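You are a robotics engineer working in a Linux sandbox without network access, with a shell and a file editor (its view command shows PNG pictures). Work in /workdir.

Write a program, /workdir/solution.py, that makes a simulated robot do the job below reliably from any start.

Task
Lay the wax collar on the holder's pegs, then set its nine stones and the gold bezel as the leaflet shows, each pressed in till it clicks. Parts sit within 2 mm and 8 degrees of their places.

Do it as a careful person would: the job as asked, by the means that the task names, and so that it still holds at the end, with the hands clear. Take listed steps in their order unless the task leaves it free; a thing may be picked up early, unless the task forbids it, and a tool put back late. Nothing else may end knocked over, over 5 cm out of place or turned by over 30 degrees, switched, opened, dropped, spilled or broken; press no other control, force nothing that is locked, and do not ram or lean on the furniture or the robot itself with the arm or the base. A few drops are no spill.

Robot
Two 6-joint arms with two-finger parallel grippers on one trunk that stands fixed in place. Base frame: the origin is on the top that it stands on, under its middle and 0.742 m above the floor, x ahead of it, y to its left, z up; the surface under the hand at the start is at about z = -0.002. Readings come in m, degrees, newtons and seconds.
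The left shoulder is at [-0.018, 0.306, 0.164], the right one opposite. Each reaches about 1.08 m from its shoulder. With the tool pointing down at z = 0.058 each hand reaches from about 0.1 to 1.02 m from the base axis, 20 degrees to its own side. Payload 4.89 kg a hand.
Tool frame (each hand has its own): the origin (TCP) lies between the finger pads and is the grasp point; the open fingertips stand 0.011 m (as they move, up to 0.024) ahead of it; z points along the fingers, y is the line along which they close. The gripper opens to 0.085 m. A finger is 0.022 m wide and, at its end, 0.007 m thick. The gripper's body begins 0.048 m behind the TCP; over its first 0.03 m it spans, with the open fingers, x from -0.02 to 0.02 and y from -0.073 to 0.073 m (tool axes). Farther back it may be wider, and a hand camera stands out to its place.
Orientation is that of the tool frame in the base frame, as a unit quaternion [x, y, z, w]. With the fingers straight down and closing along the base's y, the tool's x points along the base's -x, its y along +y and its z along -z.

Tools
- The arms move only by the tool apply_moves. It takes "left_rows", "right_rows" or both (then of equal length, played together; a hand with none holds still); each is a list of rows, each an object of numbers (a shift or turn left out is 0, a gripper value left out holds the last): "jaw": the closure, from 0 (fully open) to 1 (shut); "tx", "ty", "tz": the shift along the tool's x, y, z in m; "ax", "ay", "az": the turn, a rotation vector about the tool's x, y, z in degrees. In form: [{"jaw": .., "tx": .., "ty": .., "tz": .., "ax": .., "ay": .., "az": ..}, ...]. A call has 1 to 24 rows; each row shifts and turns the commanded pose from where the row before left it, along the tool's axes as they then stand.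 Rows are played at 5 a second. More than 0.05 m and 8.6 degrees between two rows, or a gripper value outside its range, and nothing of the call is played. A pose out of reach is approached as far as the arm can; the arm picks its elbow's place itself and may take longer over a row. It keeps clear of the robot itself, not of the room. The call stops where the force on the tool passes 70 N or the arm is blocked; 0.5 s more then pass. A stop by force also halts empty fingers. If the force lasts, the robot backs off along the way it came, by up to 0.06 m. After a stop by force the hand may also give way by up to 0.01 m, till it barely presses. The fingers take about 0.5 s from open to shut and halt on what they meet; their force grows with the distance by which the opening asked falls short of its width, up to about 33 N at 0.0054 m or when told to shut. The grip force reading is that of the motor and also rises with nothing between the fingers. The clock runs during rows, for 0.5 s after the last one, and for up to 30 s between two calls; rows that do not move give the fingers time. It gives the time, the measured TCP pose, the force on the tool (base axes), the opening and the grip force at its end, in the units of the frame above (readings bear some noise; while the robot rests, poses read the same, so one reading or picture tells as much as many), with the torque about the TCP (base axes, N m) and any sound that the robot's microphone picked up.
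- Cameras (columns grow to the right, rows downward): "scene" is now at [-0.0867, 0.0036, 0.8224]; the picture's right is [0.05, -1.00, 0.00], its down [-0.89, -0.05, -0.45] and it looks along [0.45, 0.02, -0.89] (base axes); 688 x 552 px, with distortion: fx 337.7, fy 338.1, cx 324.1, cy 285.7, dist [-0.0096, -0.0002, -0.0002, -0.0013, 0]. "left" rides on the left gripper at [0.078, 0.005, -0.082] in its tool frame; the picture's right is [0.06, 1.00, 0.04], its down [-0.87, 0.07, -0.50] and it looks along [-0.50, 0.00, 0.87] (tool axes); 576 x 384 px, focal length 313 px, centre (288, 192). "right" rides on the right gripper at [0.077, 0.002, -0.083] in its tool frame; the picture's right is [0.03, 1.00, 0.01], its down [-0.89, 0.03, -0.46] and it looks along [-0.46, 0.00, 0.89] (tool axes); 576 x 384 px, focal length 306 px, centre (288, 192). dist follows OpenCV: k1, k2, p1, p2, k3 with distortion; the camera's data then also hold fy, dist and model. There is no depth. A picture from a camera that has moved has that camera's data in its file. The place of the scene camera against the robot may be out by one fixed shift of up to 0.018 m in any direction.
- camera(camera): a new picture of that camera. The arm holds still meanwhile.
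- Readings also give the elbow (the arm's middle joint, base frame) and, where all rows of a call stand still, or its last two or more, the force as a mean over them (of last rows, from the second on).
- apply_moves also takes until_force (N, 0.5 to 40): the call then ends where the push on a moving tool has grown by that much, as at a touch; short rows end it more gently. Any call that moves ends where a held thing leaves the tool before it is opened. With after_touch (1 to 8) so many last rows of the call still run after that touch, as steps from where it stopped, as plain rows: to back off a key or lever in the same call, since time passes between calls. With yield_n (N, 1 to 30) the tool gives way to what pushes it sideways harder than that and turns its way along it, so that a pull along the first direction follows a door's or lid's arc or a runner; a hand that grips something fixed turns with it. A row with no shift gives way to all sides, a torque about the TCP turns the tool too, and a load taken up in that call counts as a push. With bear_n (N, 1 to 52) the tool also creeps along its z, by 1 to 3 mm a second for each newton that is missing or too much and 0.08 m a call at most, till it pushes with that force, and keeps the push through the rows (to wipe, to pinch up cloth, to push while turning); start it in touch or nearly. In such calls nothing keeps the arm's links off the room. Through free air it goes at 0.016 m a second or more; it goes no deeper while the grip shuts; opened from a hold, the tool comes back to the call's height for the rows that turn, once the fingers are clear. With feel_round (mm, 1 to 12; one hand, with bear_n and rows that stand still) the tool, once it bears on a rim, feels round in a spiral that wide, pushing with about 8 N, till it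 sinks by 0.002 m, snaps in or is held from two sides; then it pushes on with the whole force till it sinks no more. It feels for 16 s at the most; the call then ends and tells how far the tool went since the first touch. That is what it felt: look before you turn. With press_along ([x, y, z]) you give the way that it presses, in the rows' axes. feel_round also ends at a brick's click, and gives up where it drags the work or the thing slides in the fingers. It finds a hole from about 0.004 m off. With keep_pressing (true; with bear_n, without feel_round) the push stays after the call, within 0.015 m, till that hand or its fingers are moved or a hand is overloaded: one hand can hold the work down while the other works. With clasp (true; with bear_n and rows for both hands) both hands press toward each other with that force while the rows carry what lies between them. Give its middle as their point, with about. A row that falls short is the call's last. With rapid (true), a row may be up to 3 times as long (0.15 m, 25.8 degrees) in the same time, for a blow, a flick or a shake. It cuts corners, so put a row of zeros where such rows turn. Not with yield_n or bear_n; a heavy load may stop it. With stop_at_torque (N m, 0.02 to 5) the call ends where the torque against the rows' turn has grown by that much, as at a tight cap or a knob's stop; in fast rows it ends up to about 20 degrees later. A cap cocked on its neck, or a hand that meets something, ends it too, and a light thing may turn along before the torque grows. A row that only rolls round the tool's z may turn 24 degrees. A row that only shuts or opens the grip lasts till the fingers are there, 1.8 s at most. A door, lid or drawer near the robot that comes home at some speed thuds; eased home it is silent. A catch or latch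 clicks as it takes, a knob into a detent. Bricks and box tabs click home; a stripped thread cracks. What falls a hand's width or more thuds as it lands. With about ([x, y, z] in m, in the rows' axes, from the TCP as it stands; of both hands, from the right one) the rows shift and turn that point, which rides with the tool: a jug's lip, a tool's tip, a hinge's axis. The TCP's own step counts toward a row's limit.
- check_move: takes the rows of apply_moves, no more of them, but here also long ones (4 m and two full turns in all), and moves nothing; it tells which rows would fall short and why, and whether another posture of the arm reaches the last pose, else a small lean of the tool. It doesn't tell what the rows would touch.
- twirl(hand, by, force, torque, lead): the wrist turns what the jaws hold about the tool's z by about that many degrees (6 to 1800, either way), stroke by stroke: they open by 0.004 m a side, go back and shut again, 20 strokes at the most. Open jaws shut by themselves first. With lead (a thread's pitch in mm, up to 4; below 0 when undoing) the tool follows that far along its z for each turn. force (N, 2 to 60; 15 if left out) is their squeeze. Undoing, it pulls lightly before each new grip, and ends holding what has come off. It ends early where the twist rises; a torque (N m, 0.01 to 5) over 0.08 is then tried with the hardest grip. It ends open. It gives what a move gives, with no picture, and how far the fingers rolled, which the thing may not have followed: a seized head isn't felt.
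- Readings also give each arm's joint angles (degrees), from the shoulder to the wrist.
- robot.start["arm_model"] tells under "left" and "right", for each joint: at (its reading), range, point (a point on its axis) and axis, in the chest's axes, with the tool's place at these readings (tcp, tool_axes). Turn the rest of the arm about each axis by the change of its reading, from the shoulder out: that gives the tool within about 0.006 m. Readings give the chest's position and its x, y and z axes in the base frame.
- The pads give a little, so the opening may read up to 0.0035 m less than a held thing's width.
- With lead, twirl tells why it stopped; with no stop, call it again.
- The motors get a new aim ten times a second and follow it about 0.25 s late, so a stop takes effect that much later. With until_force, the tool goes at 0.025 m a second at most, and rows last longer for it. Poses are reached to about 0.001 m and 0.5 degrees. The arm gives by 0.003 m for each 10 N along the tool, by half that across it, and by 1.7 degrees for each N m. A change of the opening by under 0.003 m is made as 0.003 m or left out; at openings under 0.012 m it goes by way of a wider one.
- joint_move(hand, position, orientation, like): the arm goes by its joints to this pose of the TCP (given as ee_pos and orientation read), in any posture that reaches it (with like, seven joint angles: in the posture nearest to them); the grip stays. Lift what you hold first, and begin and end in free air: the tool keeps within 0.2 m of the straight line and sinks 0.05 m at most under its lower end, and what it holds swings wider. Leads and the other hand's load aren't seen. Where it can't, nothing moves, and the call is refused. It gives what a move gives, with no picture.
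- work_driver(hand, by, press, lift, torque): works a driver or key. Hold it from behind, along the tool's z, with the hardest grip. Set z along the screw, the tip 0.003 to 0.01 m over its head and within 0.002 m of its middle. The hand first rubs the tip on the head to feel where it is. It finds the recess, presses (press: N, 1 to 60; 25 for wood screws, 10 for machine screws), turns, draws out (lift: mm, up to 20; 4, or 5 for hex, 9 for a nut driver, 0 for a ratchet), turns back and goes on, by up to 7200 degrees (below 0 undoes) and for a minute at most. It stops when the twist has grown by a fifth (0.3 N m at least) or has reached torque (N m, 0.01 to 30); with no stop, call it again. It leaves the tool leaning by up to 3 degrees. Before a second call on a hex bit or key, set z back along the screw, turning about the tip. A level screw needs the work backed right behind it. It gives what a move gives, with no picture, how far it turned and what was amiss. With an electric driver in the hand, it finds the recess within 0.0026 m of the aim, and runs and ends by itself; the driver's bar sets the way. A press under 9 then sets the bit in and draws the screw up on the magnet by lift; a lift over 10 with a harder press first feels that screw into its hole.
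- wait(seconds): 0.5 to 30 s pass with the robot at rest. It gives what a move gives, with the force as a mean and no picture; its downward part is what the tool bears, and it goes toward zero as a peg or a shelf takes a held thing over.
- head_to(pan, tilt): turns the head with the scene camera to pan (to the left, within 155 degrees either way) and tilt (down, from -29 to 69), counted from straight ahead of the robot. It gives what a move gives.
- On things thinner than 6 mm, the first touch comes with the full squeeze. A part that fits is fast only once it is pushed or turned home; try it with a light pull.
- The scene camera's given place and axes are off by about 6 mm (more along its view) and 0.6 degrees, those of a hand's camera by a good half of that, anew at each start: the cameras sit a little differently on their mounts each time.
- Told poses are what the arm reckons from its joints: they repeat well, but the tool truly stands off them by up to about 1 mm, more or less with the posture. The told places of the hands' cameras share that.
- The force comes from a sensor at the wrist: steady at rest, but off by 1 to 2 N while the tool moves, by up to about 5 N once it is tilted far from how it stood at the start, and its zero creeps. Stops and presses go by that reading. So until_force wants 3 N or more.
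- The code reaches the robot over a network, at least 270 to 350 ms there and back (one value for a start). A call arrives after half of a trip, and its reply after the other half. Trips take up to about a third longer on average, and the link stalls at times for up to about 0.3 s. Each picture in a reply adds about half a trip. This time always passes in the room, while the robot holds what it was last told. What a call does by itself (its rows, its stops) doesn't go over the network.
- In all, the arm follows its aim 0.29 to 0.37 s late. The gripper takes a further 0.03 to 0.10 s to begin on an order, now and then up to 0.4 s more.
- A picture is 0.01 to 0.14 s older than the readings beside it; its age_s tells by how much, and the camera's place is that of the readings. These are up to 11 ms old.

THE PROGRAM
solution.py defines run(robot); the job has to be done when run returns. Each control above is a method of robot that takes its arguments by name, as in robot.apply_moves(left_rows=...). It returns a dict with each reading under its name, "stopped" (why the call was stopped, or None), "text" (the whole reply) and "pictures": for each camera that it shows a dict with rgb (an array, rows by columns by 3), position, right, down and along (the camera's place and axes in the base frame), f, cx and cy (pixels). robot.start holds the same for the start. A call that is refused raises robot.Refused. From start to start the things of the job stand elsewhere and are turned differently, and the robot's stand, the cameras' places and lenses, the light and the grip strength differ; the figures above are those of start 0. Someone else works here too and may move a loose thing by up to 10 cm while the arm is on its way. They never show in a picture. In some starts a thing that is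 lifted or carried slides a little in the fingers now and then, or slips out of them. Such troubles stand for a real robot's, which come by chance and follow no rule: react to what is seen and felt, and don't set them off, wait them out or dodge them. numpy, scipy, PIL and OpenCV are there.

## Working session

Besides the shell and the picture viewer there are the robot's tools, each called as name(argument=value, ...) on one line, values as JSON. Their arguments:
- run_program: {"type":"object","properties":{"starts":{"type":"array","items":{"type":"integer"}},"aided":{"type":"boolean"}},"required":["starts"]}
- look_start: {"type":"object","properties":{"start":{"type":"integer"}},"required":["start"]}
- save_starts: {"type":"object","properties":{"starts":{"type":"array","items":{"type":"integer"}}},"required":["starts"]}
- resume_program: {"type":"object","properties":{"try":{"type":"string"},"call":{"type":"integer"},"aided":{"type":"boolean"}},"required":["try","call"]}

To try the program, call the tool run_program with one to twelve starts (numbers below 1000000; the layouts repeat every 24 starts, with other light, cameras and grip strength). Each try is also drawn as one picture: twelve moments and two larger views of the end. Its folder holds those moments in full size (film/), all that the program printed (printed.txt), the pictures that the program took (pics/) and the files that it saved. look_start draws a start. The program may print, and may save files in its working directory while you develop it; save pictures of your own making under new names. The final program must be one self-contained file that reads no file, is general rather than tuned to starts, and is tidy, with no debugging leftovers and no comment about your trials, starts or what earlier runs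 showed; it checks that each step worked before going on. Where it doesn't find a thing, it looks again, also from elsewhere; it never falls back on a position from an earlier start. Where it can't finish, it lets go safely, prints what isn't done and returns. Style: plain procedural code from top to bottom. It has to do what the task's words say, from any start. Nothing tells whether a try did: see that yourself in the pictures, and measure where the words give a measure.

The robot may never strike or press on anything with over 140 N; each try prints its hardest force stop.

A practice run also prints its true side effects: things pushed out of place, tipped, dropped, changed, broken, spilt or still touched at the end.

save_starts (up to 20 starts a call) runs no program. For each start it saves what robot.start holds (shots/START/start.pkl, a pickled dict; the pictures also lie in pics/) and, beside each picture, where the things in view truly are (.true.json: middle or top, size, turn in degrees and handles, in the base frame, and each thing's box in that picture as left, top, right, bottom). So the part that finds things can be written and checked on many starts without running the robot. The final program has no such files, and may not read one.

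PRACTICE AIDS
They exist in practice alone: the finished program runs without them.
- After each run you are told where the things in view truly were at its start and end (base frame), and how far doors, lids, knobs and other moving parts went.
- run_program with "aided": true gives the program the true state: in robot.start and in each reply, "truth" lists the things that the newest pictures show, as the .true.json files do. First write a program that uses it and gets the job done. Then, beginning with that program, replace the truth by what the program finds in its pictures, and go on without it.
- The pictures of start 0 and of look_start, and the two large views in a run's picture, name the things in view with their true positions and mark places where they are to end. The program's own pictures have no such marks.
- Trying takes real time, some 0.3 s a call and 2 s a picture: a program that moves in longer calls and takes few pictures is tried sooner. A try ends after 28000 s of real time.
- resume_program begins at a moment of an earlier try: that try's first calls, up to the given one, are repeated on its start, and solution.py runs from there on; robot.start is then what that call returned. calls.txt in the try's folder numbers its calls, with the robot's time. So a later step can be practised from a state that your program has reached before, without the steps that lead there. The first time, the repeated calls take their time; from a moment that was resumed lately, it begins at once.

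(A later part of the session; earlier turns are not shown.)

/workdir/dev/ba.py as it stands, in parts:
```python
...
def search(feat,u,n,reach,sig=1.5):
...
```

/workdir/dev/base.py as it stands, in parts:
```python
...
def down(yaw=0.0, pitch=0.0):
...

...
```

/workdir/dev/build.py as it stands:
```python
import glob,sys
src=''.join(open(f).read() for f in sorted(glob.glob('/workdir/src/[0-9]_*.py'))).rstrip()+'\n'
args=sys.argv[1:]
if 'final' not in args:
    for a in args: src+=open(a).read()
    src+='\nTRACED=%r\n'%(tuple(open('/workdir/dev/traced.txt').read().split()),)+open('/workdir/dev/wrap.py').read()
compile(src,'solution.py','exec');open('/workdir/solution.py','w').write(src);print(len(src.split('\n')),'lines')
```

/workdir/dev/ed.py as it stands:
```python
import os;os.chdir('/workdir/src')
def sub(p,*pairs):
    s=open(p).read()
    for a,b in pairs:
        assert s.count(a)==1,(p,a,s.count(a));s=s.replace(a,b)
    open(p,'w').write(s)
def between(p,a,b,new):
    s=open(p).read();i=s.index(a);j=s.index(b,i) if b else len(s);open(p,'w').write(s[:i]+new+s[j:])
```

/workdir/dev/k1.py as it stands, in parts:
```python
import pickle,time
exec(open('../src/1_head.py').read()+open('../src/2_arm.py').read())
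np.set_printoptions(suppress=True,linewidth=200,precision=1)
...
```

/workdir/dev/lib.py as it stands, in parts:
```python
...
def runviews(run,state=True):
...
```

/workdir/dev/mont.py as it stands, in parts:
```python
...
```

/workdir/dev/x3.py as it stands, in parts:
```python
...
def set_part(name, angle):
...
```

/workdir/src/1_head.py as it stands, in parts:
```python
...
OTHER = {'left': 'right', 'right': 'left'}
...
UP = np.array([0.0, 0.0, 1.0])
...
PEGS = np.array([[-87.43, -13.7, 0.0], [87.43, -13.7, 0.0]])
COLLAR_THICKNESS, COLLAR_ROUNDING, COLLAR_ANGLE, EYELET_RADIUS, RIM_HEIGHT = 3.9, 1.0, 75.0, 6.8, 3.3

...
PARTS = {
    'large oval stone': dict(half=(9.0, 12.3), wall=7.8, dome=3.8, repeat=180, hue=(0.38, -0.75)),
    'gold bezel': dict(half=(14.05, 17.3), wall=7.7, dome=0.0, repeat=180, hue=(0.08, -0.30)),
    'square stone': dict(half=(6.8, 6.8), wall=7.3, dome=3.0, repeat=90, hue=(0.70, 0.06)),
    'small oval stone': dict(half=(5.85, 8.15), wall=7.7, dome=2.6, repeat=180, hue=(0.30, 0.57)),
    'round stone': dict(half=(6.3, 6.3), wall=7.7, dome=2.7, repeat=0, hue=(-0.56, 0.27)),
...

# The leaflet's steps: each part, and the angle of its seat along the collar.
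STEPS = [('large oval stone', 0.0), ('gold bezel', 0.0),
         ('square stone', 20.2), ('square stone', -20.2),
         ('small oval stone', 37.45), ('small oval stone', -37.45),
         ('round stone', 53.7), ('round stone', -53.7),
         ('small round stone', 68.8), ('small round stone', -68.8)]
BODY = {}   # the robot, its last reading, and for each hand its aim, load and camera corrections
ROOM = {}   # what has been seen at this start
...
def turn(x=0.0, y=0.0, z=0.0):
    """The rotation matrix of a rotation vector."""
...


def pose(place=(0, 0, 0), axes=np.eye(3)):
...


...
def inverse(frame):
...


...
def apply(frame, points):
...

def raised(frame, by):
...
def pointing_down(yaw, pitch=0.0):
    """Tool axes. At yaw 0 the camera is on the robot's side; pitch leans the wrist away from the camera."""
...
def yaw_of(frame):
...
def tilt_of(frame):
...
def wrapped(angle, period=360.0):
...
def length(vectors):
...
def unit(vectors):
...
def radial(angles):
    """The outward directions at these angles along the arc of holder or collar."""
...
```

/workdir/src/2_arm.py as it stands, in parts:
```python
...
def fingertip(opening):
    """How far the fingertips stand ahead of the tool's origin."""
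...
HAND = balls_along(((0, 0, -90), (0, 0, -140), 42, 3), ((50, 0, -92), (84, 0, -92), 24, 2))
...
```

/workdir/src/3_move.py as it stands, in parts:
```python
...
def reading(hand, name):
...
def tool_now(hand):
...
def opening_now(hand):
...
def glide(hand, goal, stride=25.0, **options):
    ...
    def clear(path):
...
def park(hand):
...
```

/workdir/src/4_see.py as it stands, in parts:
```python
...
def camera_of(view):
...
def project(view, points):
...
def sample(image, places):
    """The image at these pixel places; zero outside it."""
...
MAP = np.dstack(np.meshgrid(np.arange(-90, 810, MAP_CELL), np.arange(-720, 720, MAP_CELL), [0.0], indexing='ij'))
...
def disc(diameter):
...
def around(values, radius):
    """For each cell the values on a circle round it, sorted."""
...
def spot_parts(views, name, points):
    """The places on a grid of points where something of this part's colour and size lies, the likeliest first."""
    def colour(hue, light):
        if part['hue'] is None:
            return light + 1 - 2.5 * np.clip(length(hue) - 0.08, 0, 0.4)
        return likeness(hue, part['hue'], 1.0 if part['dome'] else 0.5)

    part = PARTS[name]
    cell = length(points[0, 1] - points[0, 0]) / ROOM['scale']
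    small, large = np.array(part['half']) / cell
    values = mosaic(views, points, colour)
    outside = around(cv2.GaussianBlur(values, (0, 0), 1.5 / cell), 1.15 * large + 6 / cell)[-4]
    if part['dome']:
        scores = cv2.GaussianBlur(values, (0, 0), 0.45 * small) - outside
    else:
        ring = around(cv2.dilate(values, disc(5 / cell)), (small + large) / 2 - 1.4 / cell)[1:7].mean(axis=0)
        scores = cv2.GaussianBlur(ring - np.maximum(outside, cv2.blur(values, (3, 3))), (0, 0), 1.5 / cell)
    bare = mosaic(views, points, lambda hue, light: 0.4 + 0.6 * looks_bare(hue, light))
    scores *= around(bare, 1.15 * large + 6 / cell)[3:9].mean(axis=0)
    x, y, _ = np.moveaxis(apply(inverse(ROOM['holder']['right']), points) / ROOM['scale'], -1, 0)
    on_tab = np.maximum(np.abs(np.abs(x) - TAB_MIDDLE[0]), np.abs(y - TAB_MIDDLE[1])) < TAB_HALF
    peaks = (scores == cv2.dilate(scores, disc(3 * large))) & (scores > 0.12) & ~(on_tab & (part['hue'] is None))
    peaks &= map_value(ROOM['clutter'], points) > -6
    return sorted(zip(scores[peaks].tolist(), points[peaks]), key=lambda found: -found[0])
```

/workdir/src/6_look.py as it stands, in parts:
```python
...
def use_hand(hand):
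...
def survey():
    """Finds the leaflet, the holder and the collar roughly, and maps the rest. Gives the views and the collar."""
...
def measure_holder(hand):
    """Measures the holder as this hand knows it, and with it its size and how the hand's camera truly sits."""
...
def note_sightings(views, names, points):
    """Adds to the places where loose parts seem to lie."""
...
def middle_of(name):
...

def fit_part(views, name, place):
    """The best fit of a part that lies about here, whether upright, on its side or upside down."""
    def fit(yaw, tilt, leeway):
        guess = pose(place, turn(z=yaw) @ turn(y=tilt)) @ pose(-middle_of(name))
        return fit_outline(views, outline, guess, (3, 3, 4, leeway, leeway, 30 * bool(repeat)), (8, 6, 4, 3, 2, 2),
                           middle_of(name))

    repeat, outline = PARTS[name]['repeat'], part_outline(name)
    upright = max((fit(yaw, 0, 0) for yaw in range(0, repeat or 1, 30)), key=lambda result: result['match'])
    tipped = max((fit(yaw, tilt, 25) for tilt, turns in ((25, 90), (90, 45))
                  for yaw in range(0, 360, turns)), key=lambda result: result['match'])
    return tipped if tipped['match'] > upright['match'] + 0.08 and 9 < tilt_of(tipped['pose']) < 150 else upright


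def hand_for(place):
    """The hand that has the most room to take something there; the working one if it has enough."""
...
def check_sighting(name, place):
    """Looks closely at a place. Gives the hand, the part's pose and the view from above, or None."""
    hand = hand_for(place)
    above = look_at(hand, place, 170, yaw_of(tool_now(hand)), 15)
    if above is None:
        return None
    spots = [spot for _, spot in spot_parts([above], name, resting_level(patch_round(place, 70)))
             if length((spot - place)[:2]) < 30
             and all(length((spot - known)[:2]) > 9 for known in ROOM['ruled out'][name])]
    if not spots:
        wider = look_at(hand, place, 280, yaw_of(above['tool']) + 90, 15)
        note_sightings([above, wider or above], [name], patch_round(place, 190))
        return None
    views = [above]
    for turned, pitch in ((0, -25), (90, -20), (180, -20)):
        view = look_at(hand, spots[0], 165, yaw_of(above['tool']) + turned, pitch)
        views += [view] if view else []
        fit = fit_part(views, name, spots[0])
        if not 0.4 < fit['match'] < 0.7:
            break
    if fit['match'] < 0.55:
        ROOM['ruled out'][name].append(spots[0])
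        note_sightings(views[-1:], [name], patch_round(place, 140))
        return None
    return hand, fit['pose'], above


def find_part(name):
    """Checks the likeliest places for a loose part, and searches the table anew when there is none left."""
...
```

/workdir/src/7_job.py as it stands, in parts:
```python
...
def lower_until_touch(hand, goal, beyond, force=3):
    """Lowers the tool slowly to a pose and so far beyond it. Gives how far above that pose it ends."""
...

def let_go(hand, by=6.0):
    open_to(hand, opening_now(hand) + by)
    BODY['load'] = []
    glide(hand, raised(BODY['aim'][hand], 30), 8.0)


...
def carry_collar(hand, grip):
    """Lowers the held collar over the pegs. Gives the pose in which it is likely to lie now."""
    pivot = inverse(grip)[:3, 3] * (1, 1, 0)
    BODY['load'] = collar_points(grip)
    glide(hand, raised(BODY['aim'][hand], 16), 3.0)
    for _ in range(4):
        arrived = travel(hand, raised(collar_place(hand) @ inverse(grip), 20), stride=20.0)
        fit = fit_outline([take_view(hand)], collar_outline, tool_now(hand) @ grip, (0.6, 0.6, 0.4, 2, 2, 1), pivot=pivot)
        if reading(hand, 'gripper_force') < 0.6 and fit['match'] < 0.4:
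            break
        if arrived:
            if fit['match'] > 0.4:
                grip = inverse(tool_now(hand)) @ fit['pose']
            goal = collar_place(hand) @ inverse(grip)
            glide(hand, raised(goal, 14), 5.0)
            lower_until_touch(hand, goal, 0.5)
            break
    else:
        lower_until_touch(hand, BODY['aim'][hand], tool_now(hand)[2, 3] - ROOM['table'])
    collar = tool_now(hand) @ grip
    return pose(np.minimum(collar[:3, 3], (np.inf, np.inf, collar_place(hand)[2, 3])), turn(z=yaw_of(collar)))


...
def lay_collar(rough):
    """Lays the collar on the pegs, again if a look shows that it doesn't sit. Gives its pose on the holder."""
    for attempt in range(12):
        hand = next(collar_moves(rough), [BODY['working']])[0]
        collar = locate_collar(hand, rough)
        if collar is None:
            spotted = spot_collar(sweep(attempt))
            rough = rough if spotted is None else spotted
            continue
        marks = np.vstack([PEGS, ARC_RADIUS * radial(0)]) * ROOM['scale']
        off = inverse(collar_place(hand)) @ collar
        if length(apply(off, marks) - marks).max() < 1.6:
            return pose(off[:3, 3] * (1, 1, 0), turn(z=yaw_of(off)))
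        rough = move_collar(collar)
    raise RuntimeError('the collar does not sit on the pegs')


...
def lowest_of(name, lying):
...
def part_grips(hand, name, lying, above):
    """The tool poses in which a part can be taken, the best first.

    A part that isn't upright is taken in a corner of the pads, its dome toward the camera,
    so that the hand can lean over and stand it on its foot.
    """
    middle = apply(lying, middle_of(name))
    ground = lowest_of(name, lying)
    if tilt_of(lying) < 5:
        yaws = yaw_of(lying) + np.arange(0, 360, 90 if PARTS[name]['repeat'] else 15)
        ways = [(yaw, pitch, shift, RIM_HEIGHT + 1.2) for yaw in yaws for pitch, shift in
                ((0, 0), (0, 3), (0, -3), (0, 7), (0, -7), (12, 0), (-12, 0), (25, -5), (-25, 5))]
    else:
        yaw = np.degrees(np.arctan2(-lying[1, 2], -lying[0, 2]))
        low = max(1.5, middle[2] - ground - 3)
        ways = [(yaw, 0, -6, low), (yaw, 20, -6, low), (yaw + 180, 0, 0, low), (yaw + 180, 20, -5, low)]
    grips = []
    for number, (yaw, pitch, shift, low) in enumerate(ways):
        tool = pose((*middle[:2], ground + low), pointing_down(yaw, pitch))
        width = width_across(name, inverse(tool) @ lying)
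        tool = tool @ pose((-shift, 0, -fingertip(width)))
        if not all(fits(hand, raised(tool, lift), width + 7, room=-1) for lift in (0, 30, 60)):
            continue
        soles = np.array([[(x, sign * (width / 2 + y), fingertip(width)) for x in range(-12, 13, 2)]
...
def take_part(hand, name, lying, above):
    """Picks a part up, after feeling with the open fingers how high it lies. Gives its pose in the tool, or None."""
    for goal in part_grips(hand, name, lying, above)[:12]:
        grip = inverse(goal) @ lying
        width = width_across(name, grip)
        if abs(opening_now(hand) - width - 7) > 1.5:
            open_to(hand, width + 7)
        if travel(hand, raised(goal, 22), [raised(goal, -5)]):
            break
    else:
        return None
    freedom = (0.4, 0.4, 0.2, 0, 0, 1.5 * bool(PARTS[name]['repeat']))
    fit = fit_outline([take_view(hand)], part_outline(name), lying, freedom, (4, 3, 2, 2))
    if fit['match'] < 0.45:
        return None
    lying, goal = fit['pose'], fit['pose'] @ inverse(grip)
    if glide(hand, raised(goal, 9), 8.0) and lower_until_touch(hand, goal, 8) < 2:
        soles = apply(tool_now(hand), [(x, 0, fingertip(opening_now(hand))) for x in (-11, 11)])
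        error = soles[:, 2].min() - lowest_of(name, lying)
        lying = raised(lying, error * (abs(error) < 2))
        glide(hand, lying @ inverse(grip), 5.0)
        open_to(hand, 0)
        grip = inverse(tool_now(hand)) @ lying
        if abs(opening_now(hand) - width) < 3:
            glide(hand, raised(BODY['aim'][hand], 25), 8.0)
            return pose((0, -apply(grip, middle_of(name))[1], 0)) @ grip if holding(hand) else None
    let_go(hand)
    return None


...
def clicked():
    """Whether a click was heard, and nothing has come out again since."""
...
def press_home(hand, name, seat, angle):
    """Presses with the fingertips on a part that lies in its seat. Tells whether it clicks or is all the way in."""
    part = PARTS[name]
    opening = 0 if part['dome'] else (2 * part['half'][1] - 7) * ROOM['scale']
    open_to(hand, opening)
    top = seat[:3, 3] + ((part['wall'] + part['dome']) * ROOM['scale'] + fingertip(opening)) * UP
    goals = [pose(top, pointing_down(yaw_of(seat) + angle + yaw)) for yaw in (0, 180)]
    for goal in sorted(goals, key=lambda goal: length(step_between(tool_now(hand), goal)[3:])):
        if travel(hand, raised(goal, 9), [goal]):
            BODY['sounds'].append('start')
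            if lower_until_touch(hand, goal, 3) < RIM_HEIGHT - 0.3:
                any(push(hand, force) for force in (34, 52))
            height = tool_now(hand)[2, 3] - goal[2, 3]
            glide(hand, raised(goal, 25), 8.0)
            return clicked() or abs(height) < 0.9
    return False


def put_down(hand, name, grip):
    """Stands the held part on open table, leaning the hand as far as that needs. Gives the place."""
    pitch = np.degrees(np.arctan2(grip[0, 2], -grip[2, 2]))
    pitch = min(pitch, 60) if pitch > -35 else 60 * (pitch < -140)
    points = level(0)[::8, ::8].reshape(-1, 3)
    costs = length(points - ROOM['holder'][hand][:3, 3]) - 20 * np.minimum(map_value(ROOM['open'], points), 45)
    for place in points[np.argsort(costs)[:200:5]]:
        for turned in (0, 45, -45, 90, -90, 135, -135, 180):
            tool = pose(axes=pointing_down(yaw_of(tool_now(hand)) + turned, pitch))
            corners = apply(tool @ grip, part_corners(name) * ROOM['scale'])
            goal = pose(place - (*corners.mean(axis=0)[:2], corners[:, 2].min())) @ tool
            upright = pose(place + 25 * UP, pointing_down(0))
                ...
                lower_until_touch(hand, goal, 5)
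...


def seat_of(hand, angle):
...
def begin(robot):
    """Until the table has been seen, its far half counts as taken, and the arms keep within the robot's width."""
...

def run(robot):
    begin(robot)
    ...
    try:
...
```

View /workdir/view/a.png

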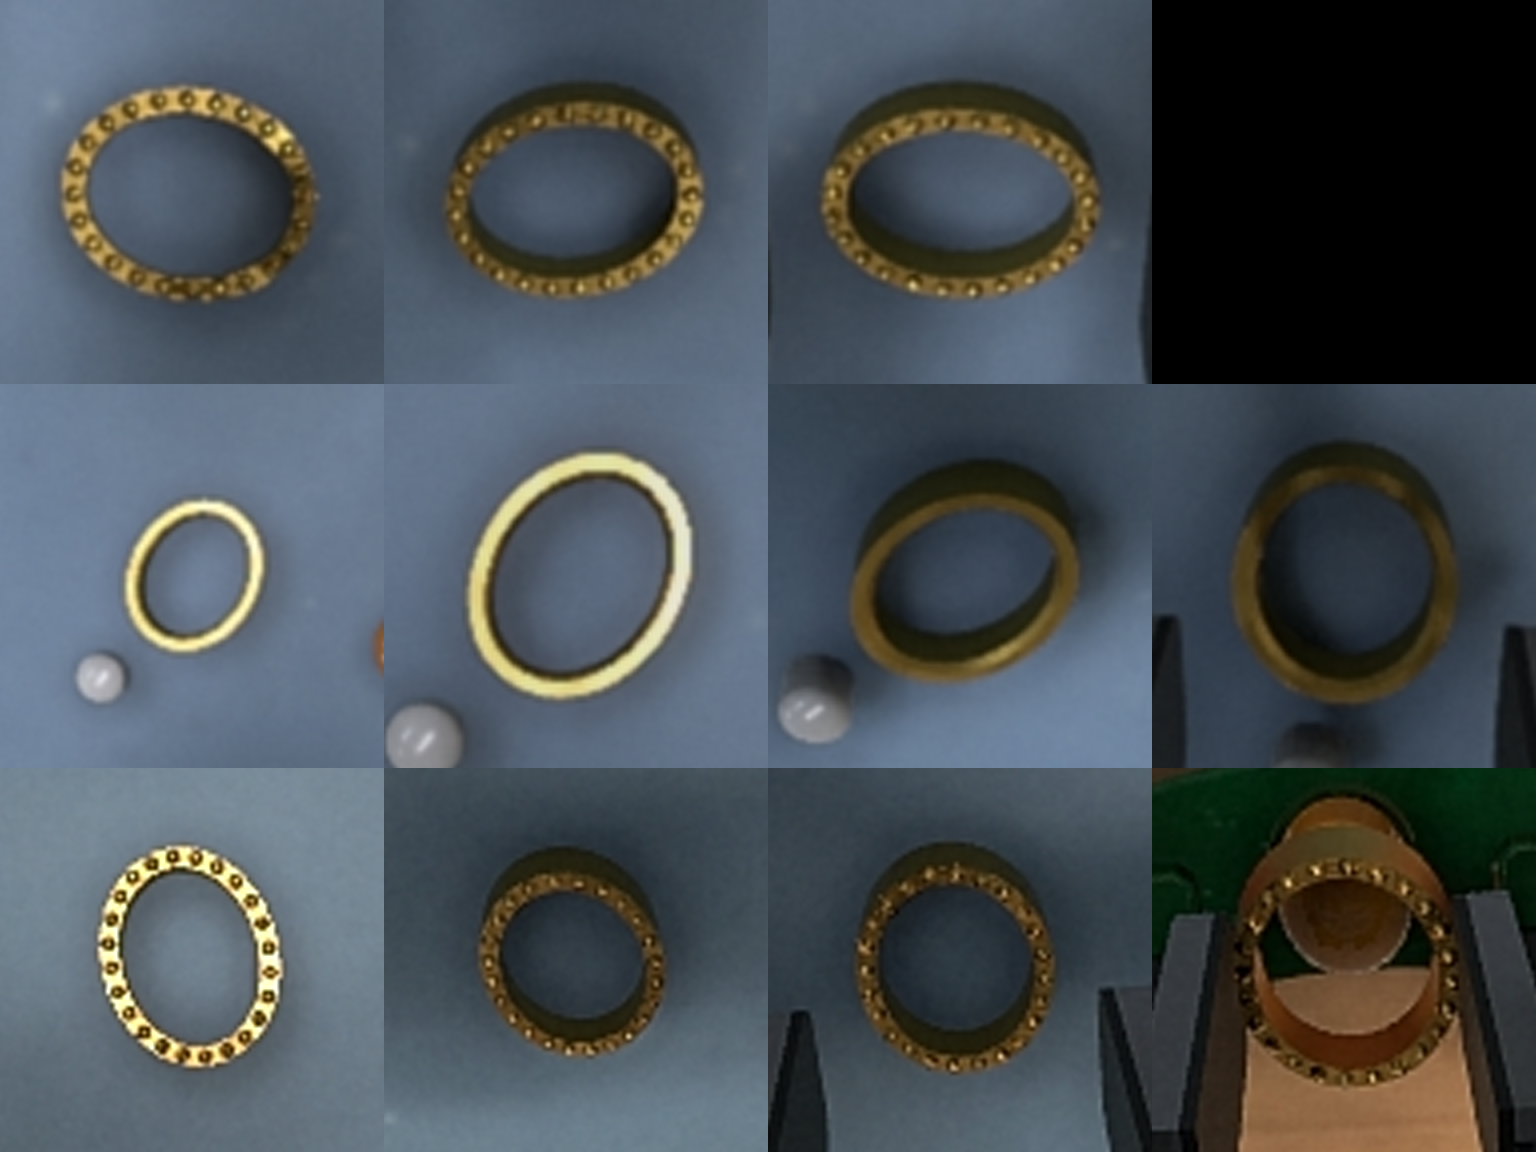

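```bash
cd /workdir/dev && cat > g8.py <<'EOF'
from lib import *
import re
def beads(v,P):
    part=PARTS['gold bezel']
    ring=(radial(np.arange(0,360,3))*(*(np.array(part['half'])-1.5),0)+(part['wall']+0.4)*UP)*ROOM['scale']
    w=np.abs(np.fft.rfft(np.log(sample(v['rgb'],project(v,apply(P,ring)))[:,0]+6)))/60
    return length(w[22:27]),length(w[34:39])
for run in ['027_start0','027_start2','027_start3','027_start7','027_start11','027_start15','024_start0','024_start1','024_start9','024_start20']:
    V=runviews(run)
    for l in open(f'/workdir/runs/{run}/trace.txt'):
        if 'fit_part' in l and 'bezel' in l:
            n=int(l.split()[0]);pl=np.array(eval(re.search(r'\[.*?\]',l).group()))
            W=[v for v in V if v['n']<n][-l.count('view'):]
            f=fit_part(W,'gold bezel',pl)
            print(run,n,'%.2f'%f['match'],'%.0f'%tilt_of(f['pose']),[t['tilt'] for t in W[0]['truth'] if 'bezel' in t['name']],np.array([beads(v,f['pose']) for v in W]).round(3).tolist())
EOF
python g8.py
```

```text
027_start0 214 0.92 0 [0] [[0.13300000131130219, 0.017000000923871994], [0.14399999380111694, 0.028999999165534973]]
027_start0 240 0.86 16 [16] [[0.09399999678134918, 0.03200000151991844], [0.28299999237060547, 0.024000000208616257]]
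027_start0 263 0.87 24 [24] [[0.10999999940395355, 0.029999999329447746], [0.11999999731779099, 0.027000000700354576]]
027_start0 293 0.90 0 [180] [[0.006000000052154064, 0.008999999612569809], [0.004999999888241291, 0.007000000216066837]]
027_start2 253 0.77 0 [0] [[0.26100000739097595, 0.02199999988079071], [0.07000000029802322, 0.02199999988079071]]
027_start3 144 0.72 0 [0] [[0.3019999861717224, 0.02500000037252903], [0.1379999965429306, 0.009999999776482582]]
027_start7 165 0.82 0 [0] [[0.47600001096725464, 0.054999999701976776], [0.1120000034570694, 0.04899999871850014]]
027_start11 138 0.84 0 [0] [[0.3799999952316284, 0.04800000041723251], [0.1469999998807907, 0.03700000047683716]]
027_start15 144 0.83 0 [0] [[0.4399999976158142, 0.05000000074505806], [0.34599998593330383, 0.06499999761581421]]
024_start0 144 0.85 0 [0] [[0.28999999165534973, 0.013000000268220901], [0.12800000607967377, 0.02800000086426735]]
024_start1 143 0.80 0 [0] [[0.27799999713897705, 0.017999999225139618], [0.10599999874830246, 0.01600000075995922]]
024_start9 152 0.86 0 [0] [[0.45399999618530273, 0.04600000008940697], [0.15199999511241913, 0.0430000014603138]]
024_start20 146 0.80 0 [0] [[0.41200000047683716, 0.06300000101327896], [0.16699999570846558, 0.06400000303983688]]
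```

```bash
cd /workdir/dev && cat > e.py <<'EOF'
from ed import *
sub('1_head.py',("= 3.9, 1.0, 75.0, 6.8, 3.3","= 3.9, 0.8, 75.0, 6.8, 3.3"),
("# The leaflet's steps","BEADS, BEAD_HEIGHT = 24, 0.5\n\n# The leaflet's steps"))
s=open('1_head.py').read().replace("}\n\nBEADS","}\nBEADS");open('1_head.py','w').write(s)
sub('4_see.py',("""    if part['dome']:
        scores = cv2.GaussianBlur(values, (0, 0), 0.45 * small) - outside
    else:
        ring = around(cv2.dilate(values, disc(5 / cell)), (small + large) / 2 - 1.4 / cell)[1:7].mean(axis=0)
        scores = cv2.GaussianBlur(ring - np.maximum(outside, cv2.blur(values, (3, 3))), (0, 0), 1.5 / cell)
""","""    scores = cv2.GaussianBlur(values, (0, 0), 0.45 * small) - outside
    if not part['dome']:
        ring = around(cv2.dilate(values, disc(5 / cell)), (small + large) / 2 - 1.4 / cell)[1:7].mean(axis=0)
        ring = cv2.GaussianBlur(ring - np.maximum(outside, cv2.blur(values, (3, 3))), (0, 0), 1.5 / cell)
        scores = np.maximum(ring, scores / 2)
"""))
sub('6_look.py',('''def fit_part(views, name, place):
    """The best fit of a part that lies about here, whether upright, on its side or upside down."""
''','''def turned_over(name, lying):
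    return lying @ pose(PARTS[name]['wall'] * ROOM['scale'] * UP, turn(x=180))


def beads_on_top(views, name, lying):
    """Of the two poses in which the bezel has this outline, the one that agrees with where its beads are seen."""
    sides = lying, turned_over(name, lying)
    view, side = max(((view, side) for view in views for side in (0, 1)),
                     key=lambda way: unit(apply(inverse(sides[way[1]]), camera_of(way[0])[:3, 3]))[2])
    ring = radial(np.arange(0, 360, 3)) * (*np.subtract(PARTS[name]['half'], 1.5), 0)
    ring = apply(sides[side], (ring + (PARTS[name]['wall'] + BEAD_HEIGHT) * UP) * ROOM['scale'])
    ripples = np.abs(np.fft.rfft(np.log(sample(view['rgb'], project(view, ring))[:, 0] + 6))) / len(ring)
    return sides[side if length(ripples[BEADS - 2:BEADS + 3]) > 0.017 else 1 - side]


def fit_part(views, name, place):
    """The best fit of a part that lies about here, whether upright or tipped."""
'''),
("    return hand, fit['pose'], above\n","    return hand, fit['pose'] if PARTS[name]['dome'] else beads_on_top(views, name, fit['pose']), above\n"))
sub('7_job.py',
("        if length(apply(off, marks) - marks).max() < 1.6:","        if (length(apply(off, marks) - marks) < (1.8, 1.8, 2.8)).all():"),
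("""    else:
        lower_until_touch(hand, BODY['aim'][hand], tool_now(hand)[2, 3] - ROOM['table'])
    collar =""","""    else:
        lower_to_ground(hand)
    collar ="""),
("def let_go(hand, by=6.0):","""def lower_to_ground(hand):
    lower_until_touch(hand, BODY['aim'][hand], tool_now(hand)[2, 3] - ROOM['table'])


def let_go(hand, by=6.0):"""),
("""    if tilt_of(lying) < 5:
        yaws = yaw_of(lying) + np.arange(0, 360, 90 if PARTS[name]['repeat'] else 15)
""","""    yaws = yaw_of(lying) + np.arange(0, 360, 90 if PARTS[name]['repeat'] else 15)
    if tilt_of(lying) < 5:
"""),
("""    else:
        yaw = np.degrees(np.arctan2(-lying[1, 2], -lying[0, 2]))
""","""    elif tilt_of(lying) > 175:
        ways = [(yaw, -35, 6, 4.0) for yaw in yaws[np.argsort(np.arange(len(yaws)) % 2)]]
    else:
        yaw = np.degrees(np.arctan2(-lying[1, 2], -lying[0, 2]))
"""),
("""        lying = raised(lying, error * (abs(error) < 2))
        glide(hand, lying @ inverse(grip), 5.0)
""","""        if PARTS[name]['dome'] and tilt_of(lying) < 5 and abs(error + PARTS[name]['dome']) < 1.3:
            lying, error = turned_over(name, lying), error + PARTS[name]['dome']
        lying, goal = (raised(frame, error * (abs(error) < 2)) for frame in (lying, goal))
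        glide(hand, goal, 5.0)
"""),
('''    """Picks a part up, after feeling with the open fingers how high it lies. Gives its pose in the tool, or None."""
''','''    """Picks a part up, after feeling with the open fingers how high it lies. Gives its pose in the tool, or None.

    A stone that seems to hover by the height of its dome is standing on that.
    """
'''),
("    top = seat[:3, 3] + ((part['wall'] + part['dome']) * ROOM['scale'] + fingertip(opening)) * UP","    top = seat[:3, 3] + ((part['wall'] + (part['dome'] or BEAD_HEIGHT)) * ROOM['scale'] + fingertip(opening)) * UP"),
("            if lower_until_touch(hand, goal, 3) < RIM_HEIGHT - 0.3:","            if -2 < lower_until_touch(hand, goal, 3) < RIM_HEIGHT - 0.3:"),
("return clicked() or abs(height) < 0.9","return clicked() or abs(height) < 1.0"),
("    pitch = min(pitch, 60) if pitch > -35 else 60 * (pitch < -140)","    pitch = 74 if pitch > 140 or pitch < -140 else min(pitch, 60) * (pitch > -35)"),
)
between('7_job.py','def run(robot):',None,'''def come_loose(name, angle):
    """Presses again on a part that was set. Tells whether it has to be set anew."""
    seat = seat_of(BODY['working'], angle)
    hand = hand_for(seat[:3, 3] + 10 * UP)
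    use_hand(hand)
    if press_home(hand, name, seat_of(hand, angle), angle):
        return False
    place = apply(seat, middle_of(name))
    ROOM['ruled out'][name] = [known for known in ROOM['ruled out'][name] if length(known - place) > 9]
    ROOM['sightings'][name].append((9.0, place))
    return True


def run(robot):
    begin(robot)
    to_do = [('wax collar', 0.0)] + STEPS
    try:
        views, rough = survey()
        for hand in (BODY['working'], OTHER[BODY['working']]):
            views += measure_holder(hand)
        note_sightings(views, PARTS, MAP)
        ROOM['collar'] = lay_collar(rough)
        to_do.pop(0)
        for _ in range(2 * len(STEPS)):
            BODY['sounds'].clear()
            if not (to_do and set_part(*to_do[0])):
                break
            earlier = [step for step in STEPS if step not in to_do and 'pop' in BODY['sounds']]
            to_do[:1] = [step for step in earlier if come_loose(*step)]
    except (RuntimeError, robot.Refused) as trouble:
        print('Stopped:', trouble)
    hand = BODY['working']
    if opening_now(hand) > 5 and reading(hand, 'gripper_force') > 1:
        lower_to_ground(hand)
        let_go(hand)
    for hand in (hand, OTHER[hand]):
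        park(hand)
    print('Not done: ' + ', '.join(name for name, _ in to_do) if to_do else 'The collar is laid and all parts are in.')
''')
EOF
python e.py; cat x3.py; cat ../src/2_arm.py
```

```text
_set_part = set_part
def true_tilt(view, place):
    t = min(BODY['robot'].log[[i for i, l in enumerate(BODY['robot'].log) if l[0] == 'camera'][-1]][2]['truth'], key=lambda t: length(np.array(t['centre']) * 1e3 - place))
    return t['tilt']
def set_part(name, angle):
    if abs(BODY['robot'].start['left_ee_pos'][1] + 0.0285) > 0.002 or abs(BODY['robot'].start['left_ee_pos'][0] - 0.474) > 0.002: return _set_part(name, angle)
    if angle < 0: return True
    for k in range(4):
        hand, lying, above = find_part(name)
        mid = apply(lying, middle_of(name)); tt = true_tilt(above, mid)
        print(name, len(BODY['robot'].log), 'true tilt', tt, 'seen %.0f z %.1f' % (tilt_of(lying), lying[2, 3]))
        if tt > 150 or k == 3: break
        lie = lying @ pose(middle_of(name), turn(y=175 if tt < 30 else 180)) @ pose(-middle_of(name))
        grip = take_part(hand, name, lie, above)
        ROOM['sightings'][name].append((9.0, put_down(hand, name, grip) if grip is not None else mid))
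    grip = take_part(hand, name, lying, above)
    if grip is not None:
        if ready_to_set(name, grip) and put_in_seat(hand, name, seat_of(hand, angle), angle, grip):
            let_go(hand, 5.0); clicked() or press_home(hand, name, seat_of(hand, angle), angle)
        elif holding(hand): put_down(hand, name, grip)
    return True
# ---------------------------------------------------------------- where the arms fit

def mirrored(hand, frame):
    flip = np.diag([1.0, SIDE[hand], 1.0, 1.0])
    return flip @ frame @ flip


def posture_of(hand, tool):
    """A tool pose as the arm's swing, the tool's reach and height, and the three angles of the wrist."""
    tool = mirrored(hand, tool)
    x, y, _ = tool[:3, 3] - HAND_LENGTH * tool[:3, 2] - HUB
    swing = np.degrees(np.arctan2(y, x) - np.arcsin(min(1.0, WRIST_ASIDE / np.hypot(x, y))))
    axes = turn(z=-swing) @ tool[:3, :3] @ pointing_down(0)
    nod, lean = np.degrees([np.arctan2(axes[0, 2], axes[2, 2]), np.arcsin(-axes[1, 2])])
    roll = -np.degrees(np.arctan2(axes[1, 0], axes[1, 1]))
    return np.array([swing, (tool[:3, 3] - HUB) @ turn(z=swing)[:, 0], tool[2, 3], nod, lean, roll])


def tool_of(hand, posture):
    swing, reach, height, nod, lean, roll = posture
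    axes = turn(y=nod) @ turn(x=lean) @ pointing_down(-roll)
    place = (reach, WRIST_ASIDE + HAND_LENGTH * axes[1, 2], height - HUB[2])
    return mirrored(hand, pose(HUB, turn(z=swing)) @ pose(place, axes))


def fingertip(opening):
    """How far the fingertips stand ahead of the tool's origin."""
    return 24.0 - 13.0 * (max(opening, 0.0) / 85.0) ** 2.5


def finger_boxes(opening, grow=0.0):
    """Boxes that hold the fingers, each as points on its edges in the tool frame."""
    inner, tip = opening / 2, fingertip(opening)
    sizes = ((11, inner + 7.5, -30, tip), (11, inner + 16, -50, tip - 14),
             (14, inner + 30, -60, tip - 38), (20, 63 + opening / 8.5, -70, tip - 60))
    return [np.array([[x * (half + grow), sign * y, z] for x in (-1, 0, 1)
                      for y in (inner - grow, outer + grow) for z in (back, front + grow)])
            for sign in (1, -1) for half, outer, back, front in sizes]


def balls_along(*links):
    """Rows of x, y, z and radius that fill links given as start, end, radius and count."""
    return np.vstack([np.c_[np.linspace(start, end, count), np.full(count, radius)]
                      for start, end, radius, count in links])


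POLE = balls_along(((0, 0, 10), (0, 0, 40), 50, 2), ((0, 0, 85), (40, 0, 85), 28, 3),
                   ((0, 0, 100), (-120, 0, 760), 28, 20), ((-110, -50, 830), (-110, 50, 830), 50, 3))
HAND = balls_along(((0, 0, -90), (0, 0, -140), 42, 3), ((50, 0, -92), (84, 0, -92), 24, 2))


def arm_balls(hand, tool):
    """Balls that fill the arm up to the elbow, and from there on; None if the pose is out of reach."""
    swing, _, _, nod, _, roll = posture_of(hand, tool)
    out, aside, _ = turn(z=swing).T
    same = mirrored(hand, tool)
    knuckle = same[:3, 3] - HAND_LENGTH * same[:3, 2]
    wrist = knuckle - WRIST_OUT * turn(z=swing) @ turn(y=nod)[:, 0]
    reach, rise = (wrist - HUB) @ out, wrist[2] - HUB[2]
    span = np.hypot(reach, rise)
    if not 135 < span < UPPER_ARM + FOREARM - 4 or abs(roll) > 171 or (knuckle - HUB) @ out < 120:
        return None
    lift = np.arctan2(reach, rise) - np.arccos((span ** 2 + UPPER_ARM ** 2 - FOREARM ** 2) / (2 * span * UPPER_ARM))
    elbow = HUB + UPPER_ARM * (np.sin(lift) * out + np.cos(lift) * UP)
    upper = balls_along((HUB - 150 * UP, HUB, 60, 5), (HUB + 38 * aside, HUB + 158 * aside, 60, 4),
                        (HUB + 138 * aside, elbow + 138 * aside, 50, 11), (elbow + 27 * aside, elbow + 147 * aside, 55, 4))
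    lower = balls_along((elbow + 7 * aside, wrist - 127 * aside, 38, 10), (wrist - 140 * aside, wrist, 40, 5),
                        (wrist, knuckle, 40, 4), (knuckle, knuckle + 70 * same[:3, 2], 40, 3))
    flip = (1, SIDE[hand], 1, 1)
    return upper * flip, np.vstack([lower * flip, np.c_[apply(tool, HAND[:, :3]), HAND[:, 3]]])


def gap_between(first, second):
    return (length(first[:, None, :3] - second[:, :3]) - first[:, 3:] - second[:, 3]).min()


def body_gap(hand, tool, fingers, others):
    """How much farther than the robot demands the arm keeps from itself and from the rest of the robot."""
    balls = arm_balls(hand, tool)
    if balls is None:
        return -np.inf
    upper, lower = balls
    lower = np.vstack([lower, np.c_[apply(tool, fingers), np.zeros(len(fingers))]])
    return min(gap_between(lower[10:15], upper) - 55, gap_between(lower[15:], upper) - 24,
               gap_between(np.vstack([upper, lower]), others))


def rest_of_body(hand, other_tool):
    """The balls of the head's pole and of the other arm, with the room that the robot keeps round them."""
    arm = np.vstack(arm_balls(OTHER[hand], other_tool) or [POLE[:0]])
    return np.vstack([POLE[:5] - (0, 0, 0, 3), POLE[5:] + (0, 0, 0, 18), arm + (0, 0, 0, 36)])


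def box_distance(outside):
    """The distance from a box, given how far points lie outside each pair of its faces."""
    outside = np.stack(outside, axis=-1)
    return length(np.maximum(outside, 0)) + np.minimum(outside.max(axis=-1), 0)


def leaflet_distance(points):
    """The leaflet is a tent; its frame lies at the middle of its near foot, with x pointing into it."""
    x, y, z = np.moveaxis(apply(inverse(ROOM['leaflet']), points), -1, 0)
    ridge = 0.23 * ROOM['leaflet width']
    slope = (np.abs(x - ridge) - ridge) * np.sin(np.radians(70)) + z * np.cos(np.radians(70))
    return box_distance([np.maximum(slope, z - min(2.8 * ridge, 300)), np.abs(y) - ROOM['leaflet width'] / 2])


def holder_distance(points, hand='right'):
    x, y, z = np.moveaxis(apply(inverse(ROOM['holder'][hand]), points) / ROOM['scale'], -1, 0)
    board = box_distance([np.abs(x) - BOARD_HALF[0], np.abs(y - BOARD_MIDDLE[1]) - BOARD_HALF[1], z + BED_HEIGHT])
    bed = box_distance([np.abs(np.hypot(x, y) - ARC_RADIUS) - 10 + y / 11, y + 5, z - COLLAR_THICKNESS])
    return np.minimum(board, bed) * ROOM['scale']


def room_gap(hand, tool, fingers):
    """How near the arm, with these points in its tool frame, comes to the things round it."""
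    upper, lower = arm_balls(hand, tool)
    balls = np.vstack([upper, lower, np.c_[apply(tool, fingers), np.zeros(len(fingers))]])
    points = balls[:, :3]
    distances = [leaflet_distance(points), ROOM['wall'] - points[:, 1]]
    if 'clutter' in ROOM:
        clutter = box_distance([map_value(ROOM['clutter'], points), points[:, 2] - ROOM['table'] - 130])
        clutter[:len(upper)] = np.inf
        distances += [clutter, holder_distance(points, hand)]
    return (np.min(distances, axis=0) - balls[:, 3]).min()
```

```bash
cd /workdir/dev && cat > e.py <<'EOF'
from ed import *
sub('7_job.py',("for yaw in yaws[np.argsort(np.arange(len(yaws)) % 2)]]","for yaw in (*yaws[1::2], *yaws[::2])]"))
sub('2_arm.py',("""    if 'clutter' in ROOM:
""","""    over_table = (lower[:, 2] - lower[:, 3])[:-len(HAND)].min() - ROOM['table'] - 15
    if 'clutter' in ROOM:
"""),("    return (np.min(distances, axis=0) - balls[:, 3]).min()","    return min((np.min(distances, axis=0) - balls[:, 3]).min(), over_table)"))
EOF
python e.py; cat > x4.py <<'EOF'
_set_part, _part_grips = set_part, part_grips
def true_tilt(place):
    t = min(BODY['robot'].log[[i for i, l in enumerate(BODY['robot'].log) if l[0] == 'camera'][-1]][2]['truth'], key=lambda t: length(np.array(t['centre']) * 1e3 - place))
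    return t['tilt']
_yaw = [None]
def part_grips(*a):
    return [g for g in _part_grips(*a) if _yaw[0] is None or abs(wrapped(yaw_of(g) - _yaw[0])) < 20]
def set_part(name, angle):
    if abs(BODY['robot'].start['left_ee_pos'][1] + 0.0285) > 0.002 or abs(BODY['robot'].start['left_ee_pos'][0] - 0.474) > 0.002: return _set_part(name, angle)
    if angle < 0: return True
    for k in range({'gold bezel': 1, 'square stone': 2, 'round stone': 2, 'small oval stone': 1}.get(name, 0)):
        hand, lying, above = find_part(name)
        mid = apply(lying, middle_of(name))
        print(name, len(BODY['robot'].log), 'true tilt', true_tilt(mid), 'seen %.0f z %.1f' % (tilt_of(lying), lying[2, 3]))
        lie = turned_over(name, lying)
        if tilt_of(lying) > 30:
            _yaw[0] = np.degrees(np.arctan2(-lying[1, 2], -lying[0, 2])) + 180
            lie = pose(mid, turn(z=_yaw[0]) @ turn(y=180)) @ pose(-middle_of(name))
        lie = raised(lie, lowest_of(name, lying) - lowest_of(name, lie))
        grip = take_part(hand, name, lie, above); _yaw[0] = None
        if grip is not None and name in ('square stone', 'round stone'):
            c = apply(grip, middle_of(name)); grip = pose(c, turn(y=90)) @ pose(-c) @ grip
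        ROOM['sightings'][name].append((9.0, put_down(hand, name, grip) if grip is not None else mid))
    print(name, 'real from', len(BODY['robot'].log))
    return _set_part(name, angle) or True
EOF
python - <<'EOF'
from lib import *
g=inverse(pose(axes=pointing_down(0,-35)))@pose(axes=turn(y=180))
for gg in (g,pose(axes=turn(y=90))@g): print(np.degrees(np.arctan2(gg[0,2],-gg[2,2])))
EOF
python build.py x4.py
```

```text
145.0
55.000000000000014
1482 lines
```

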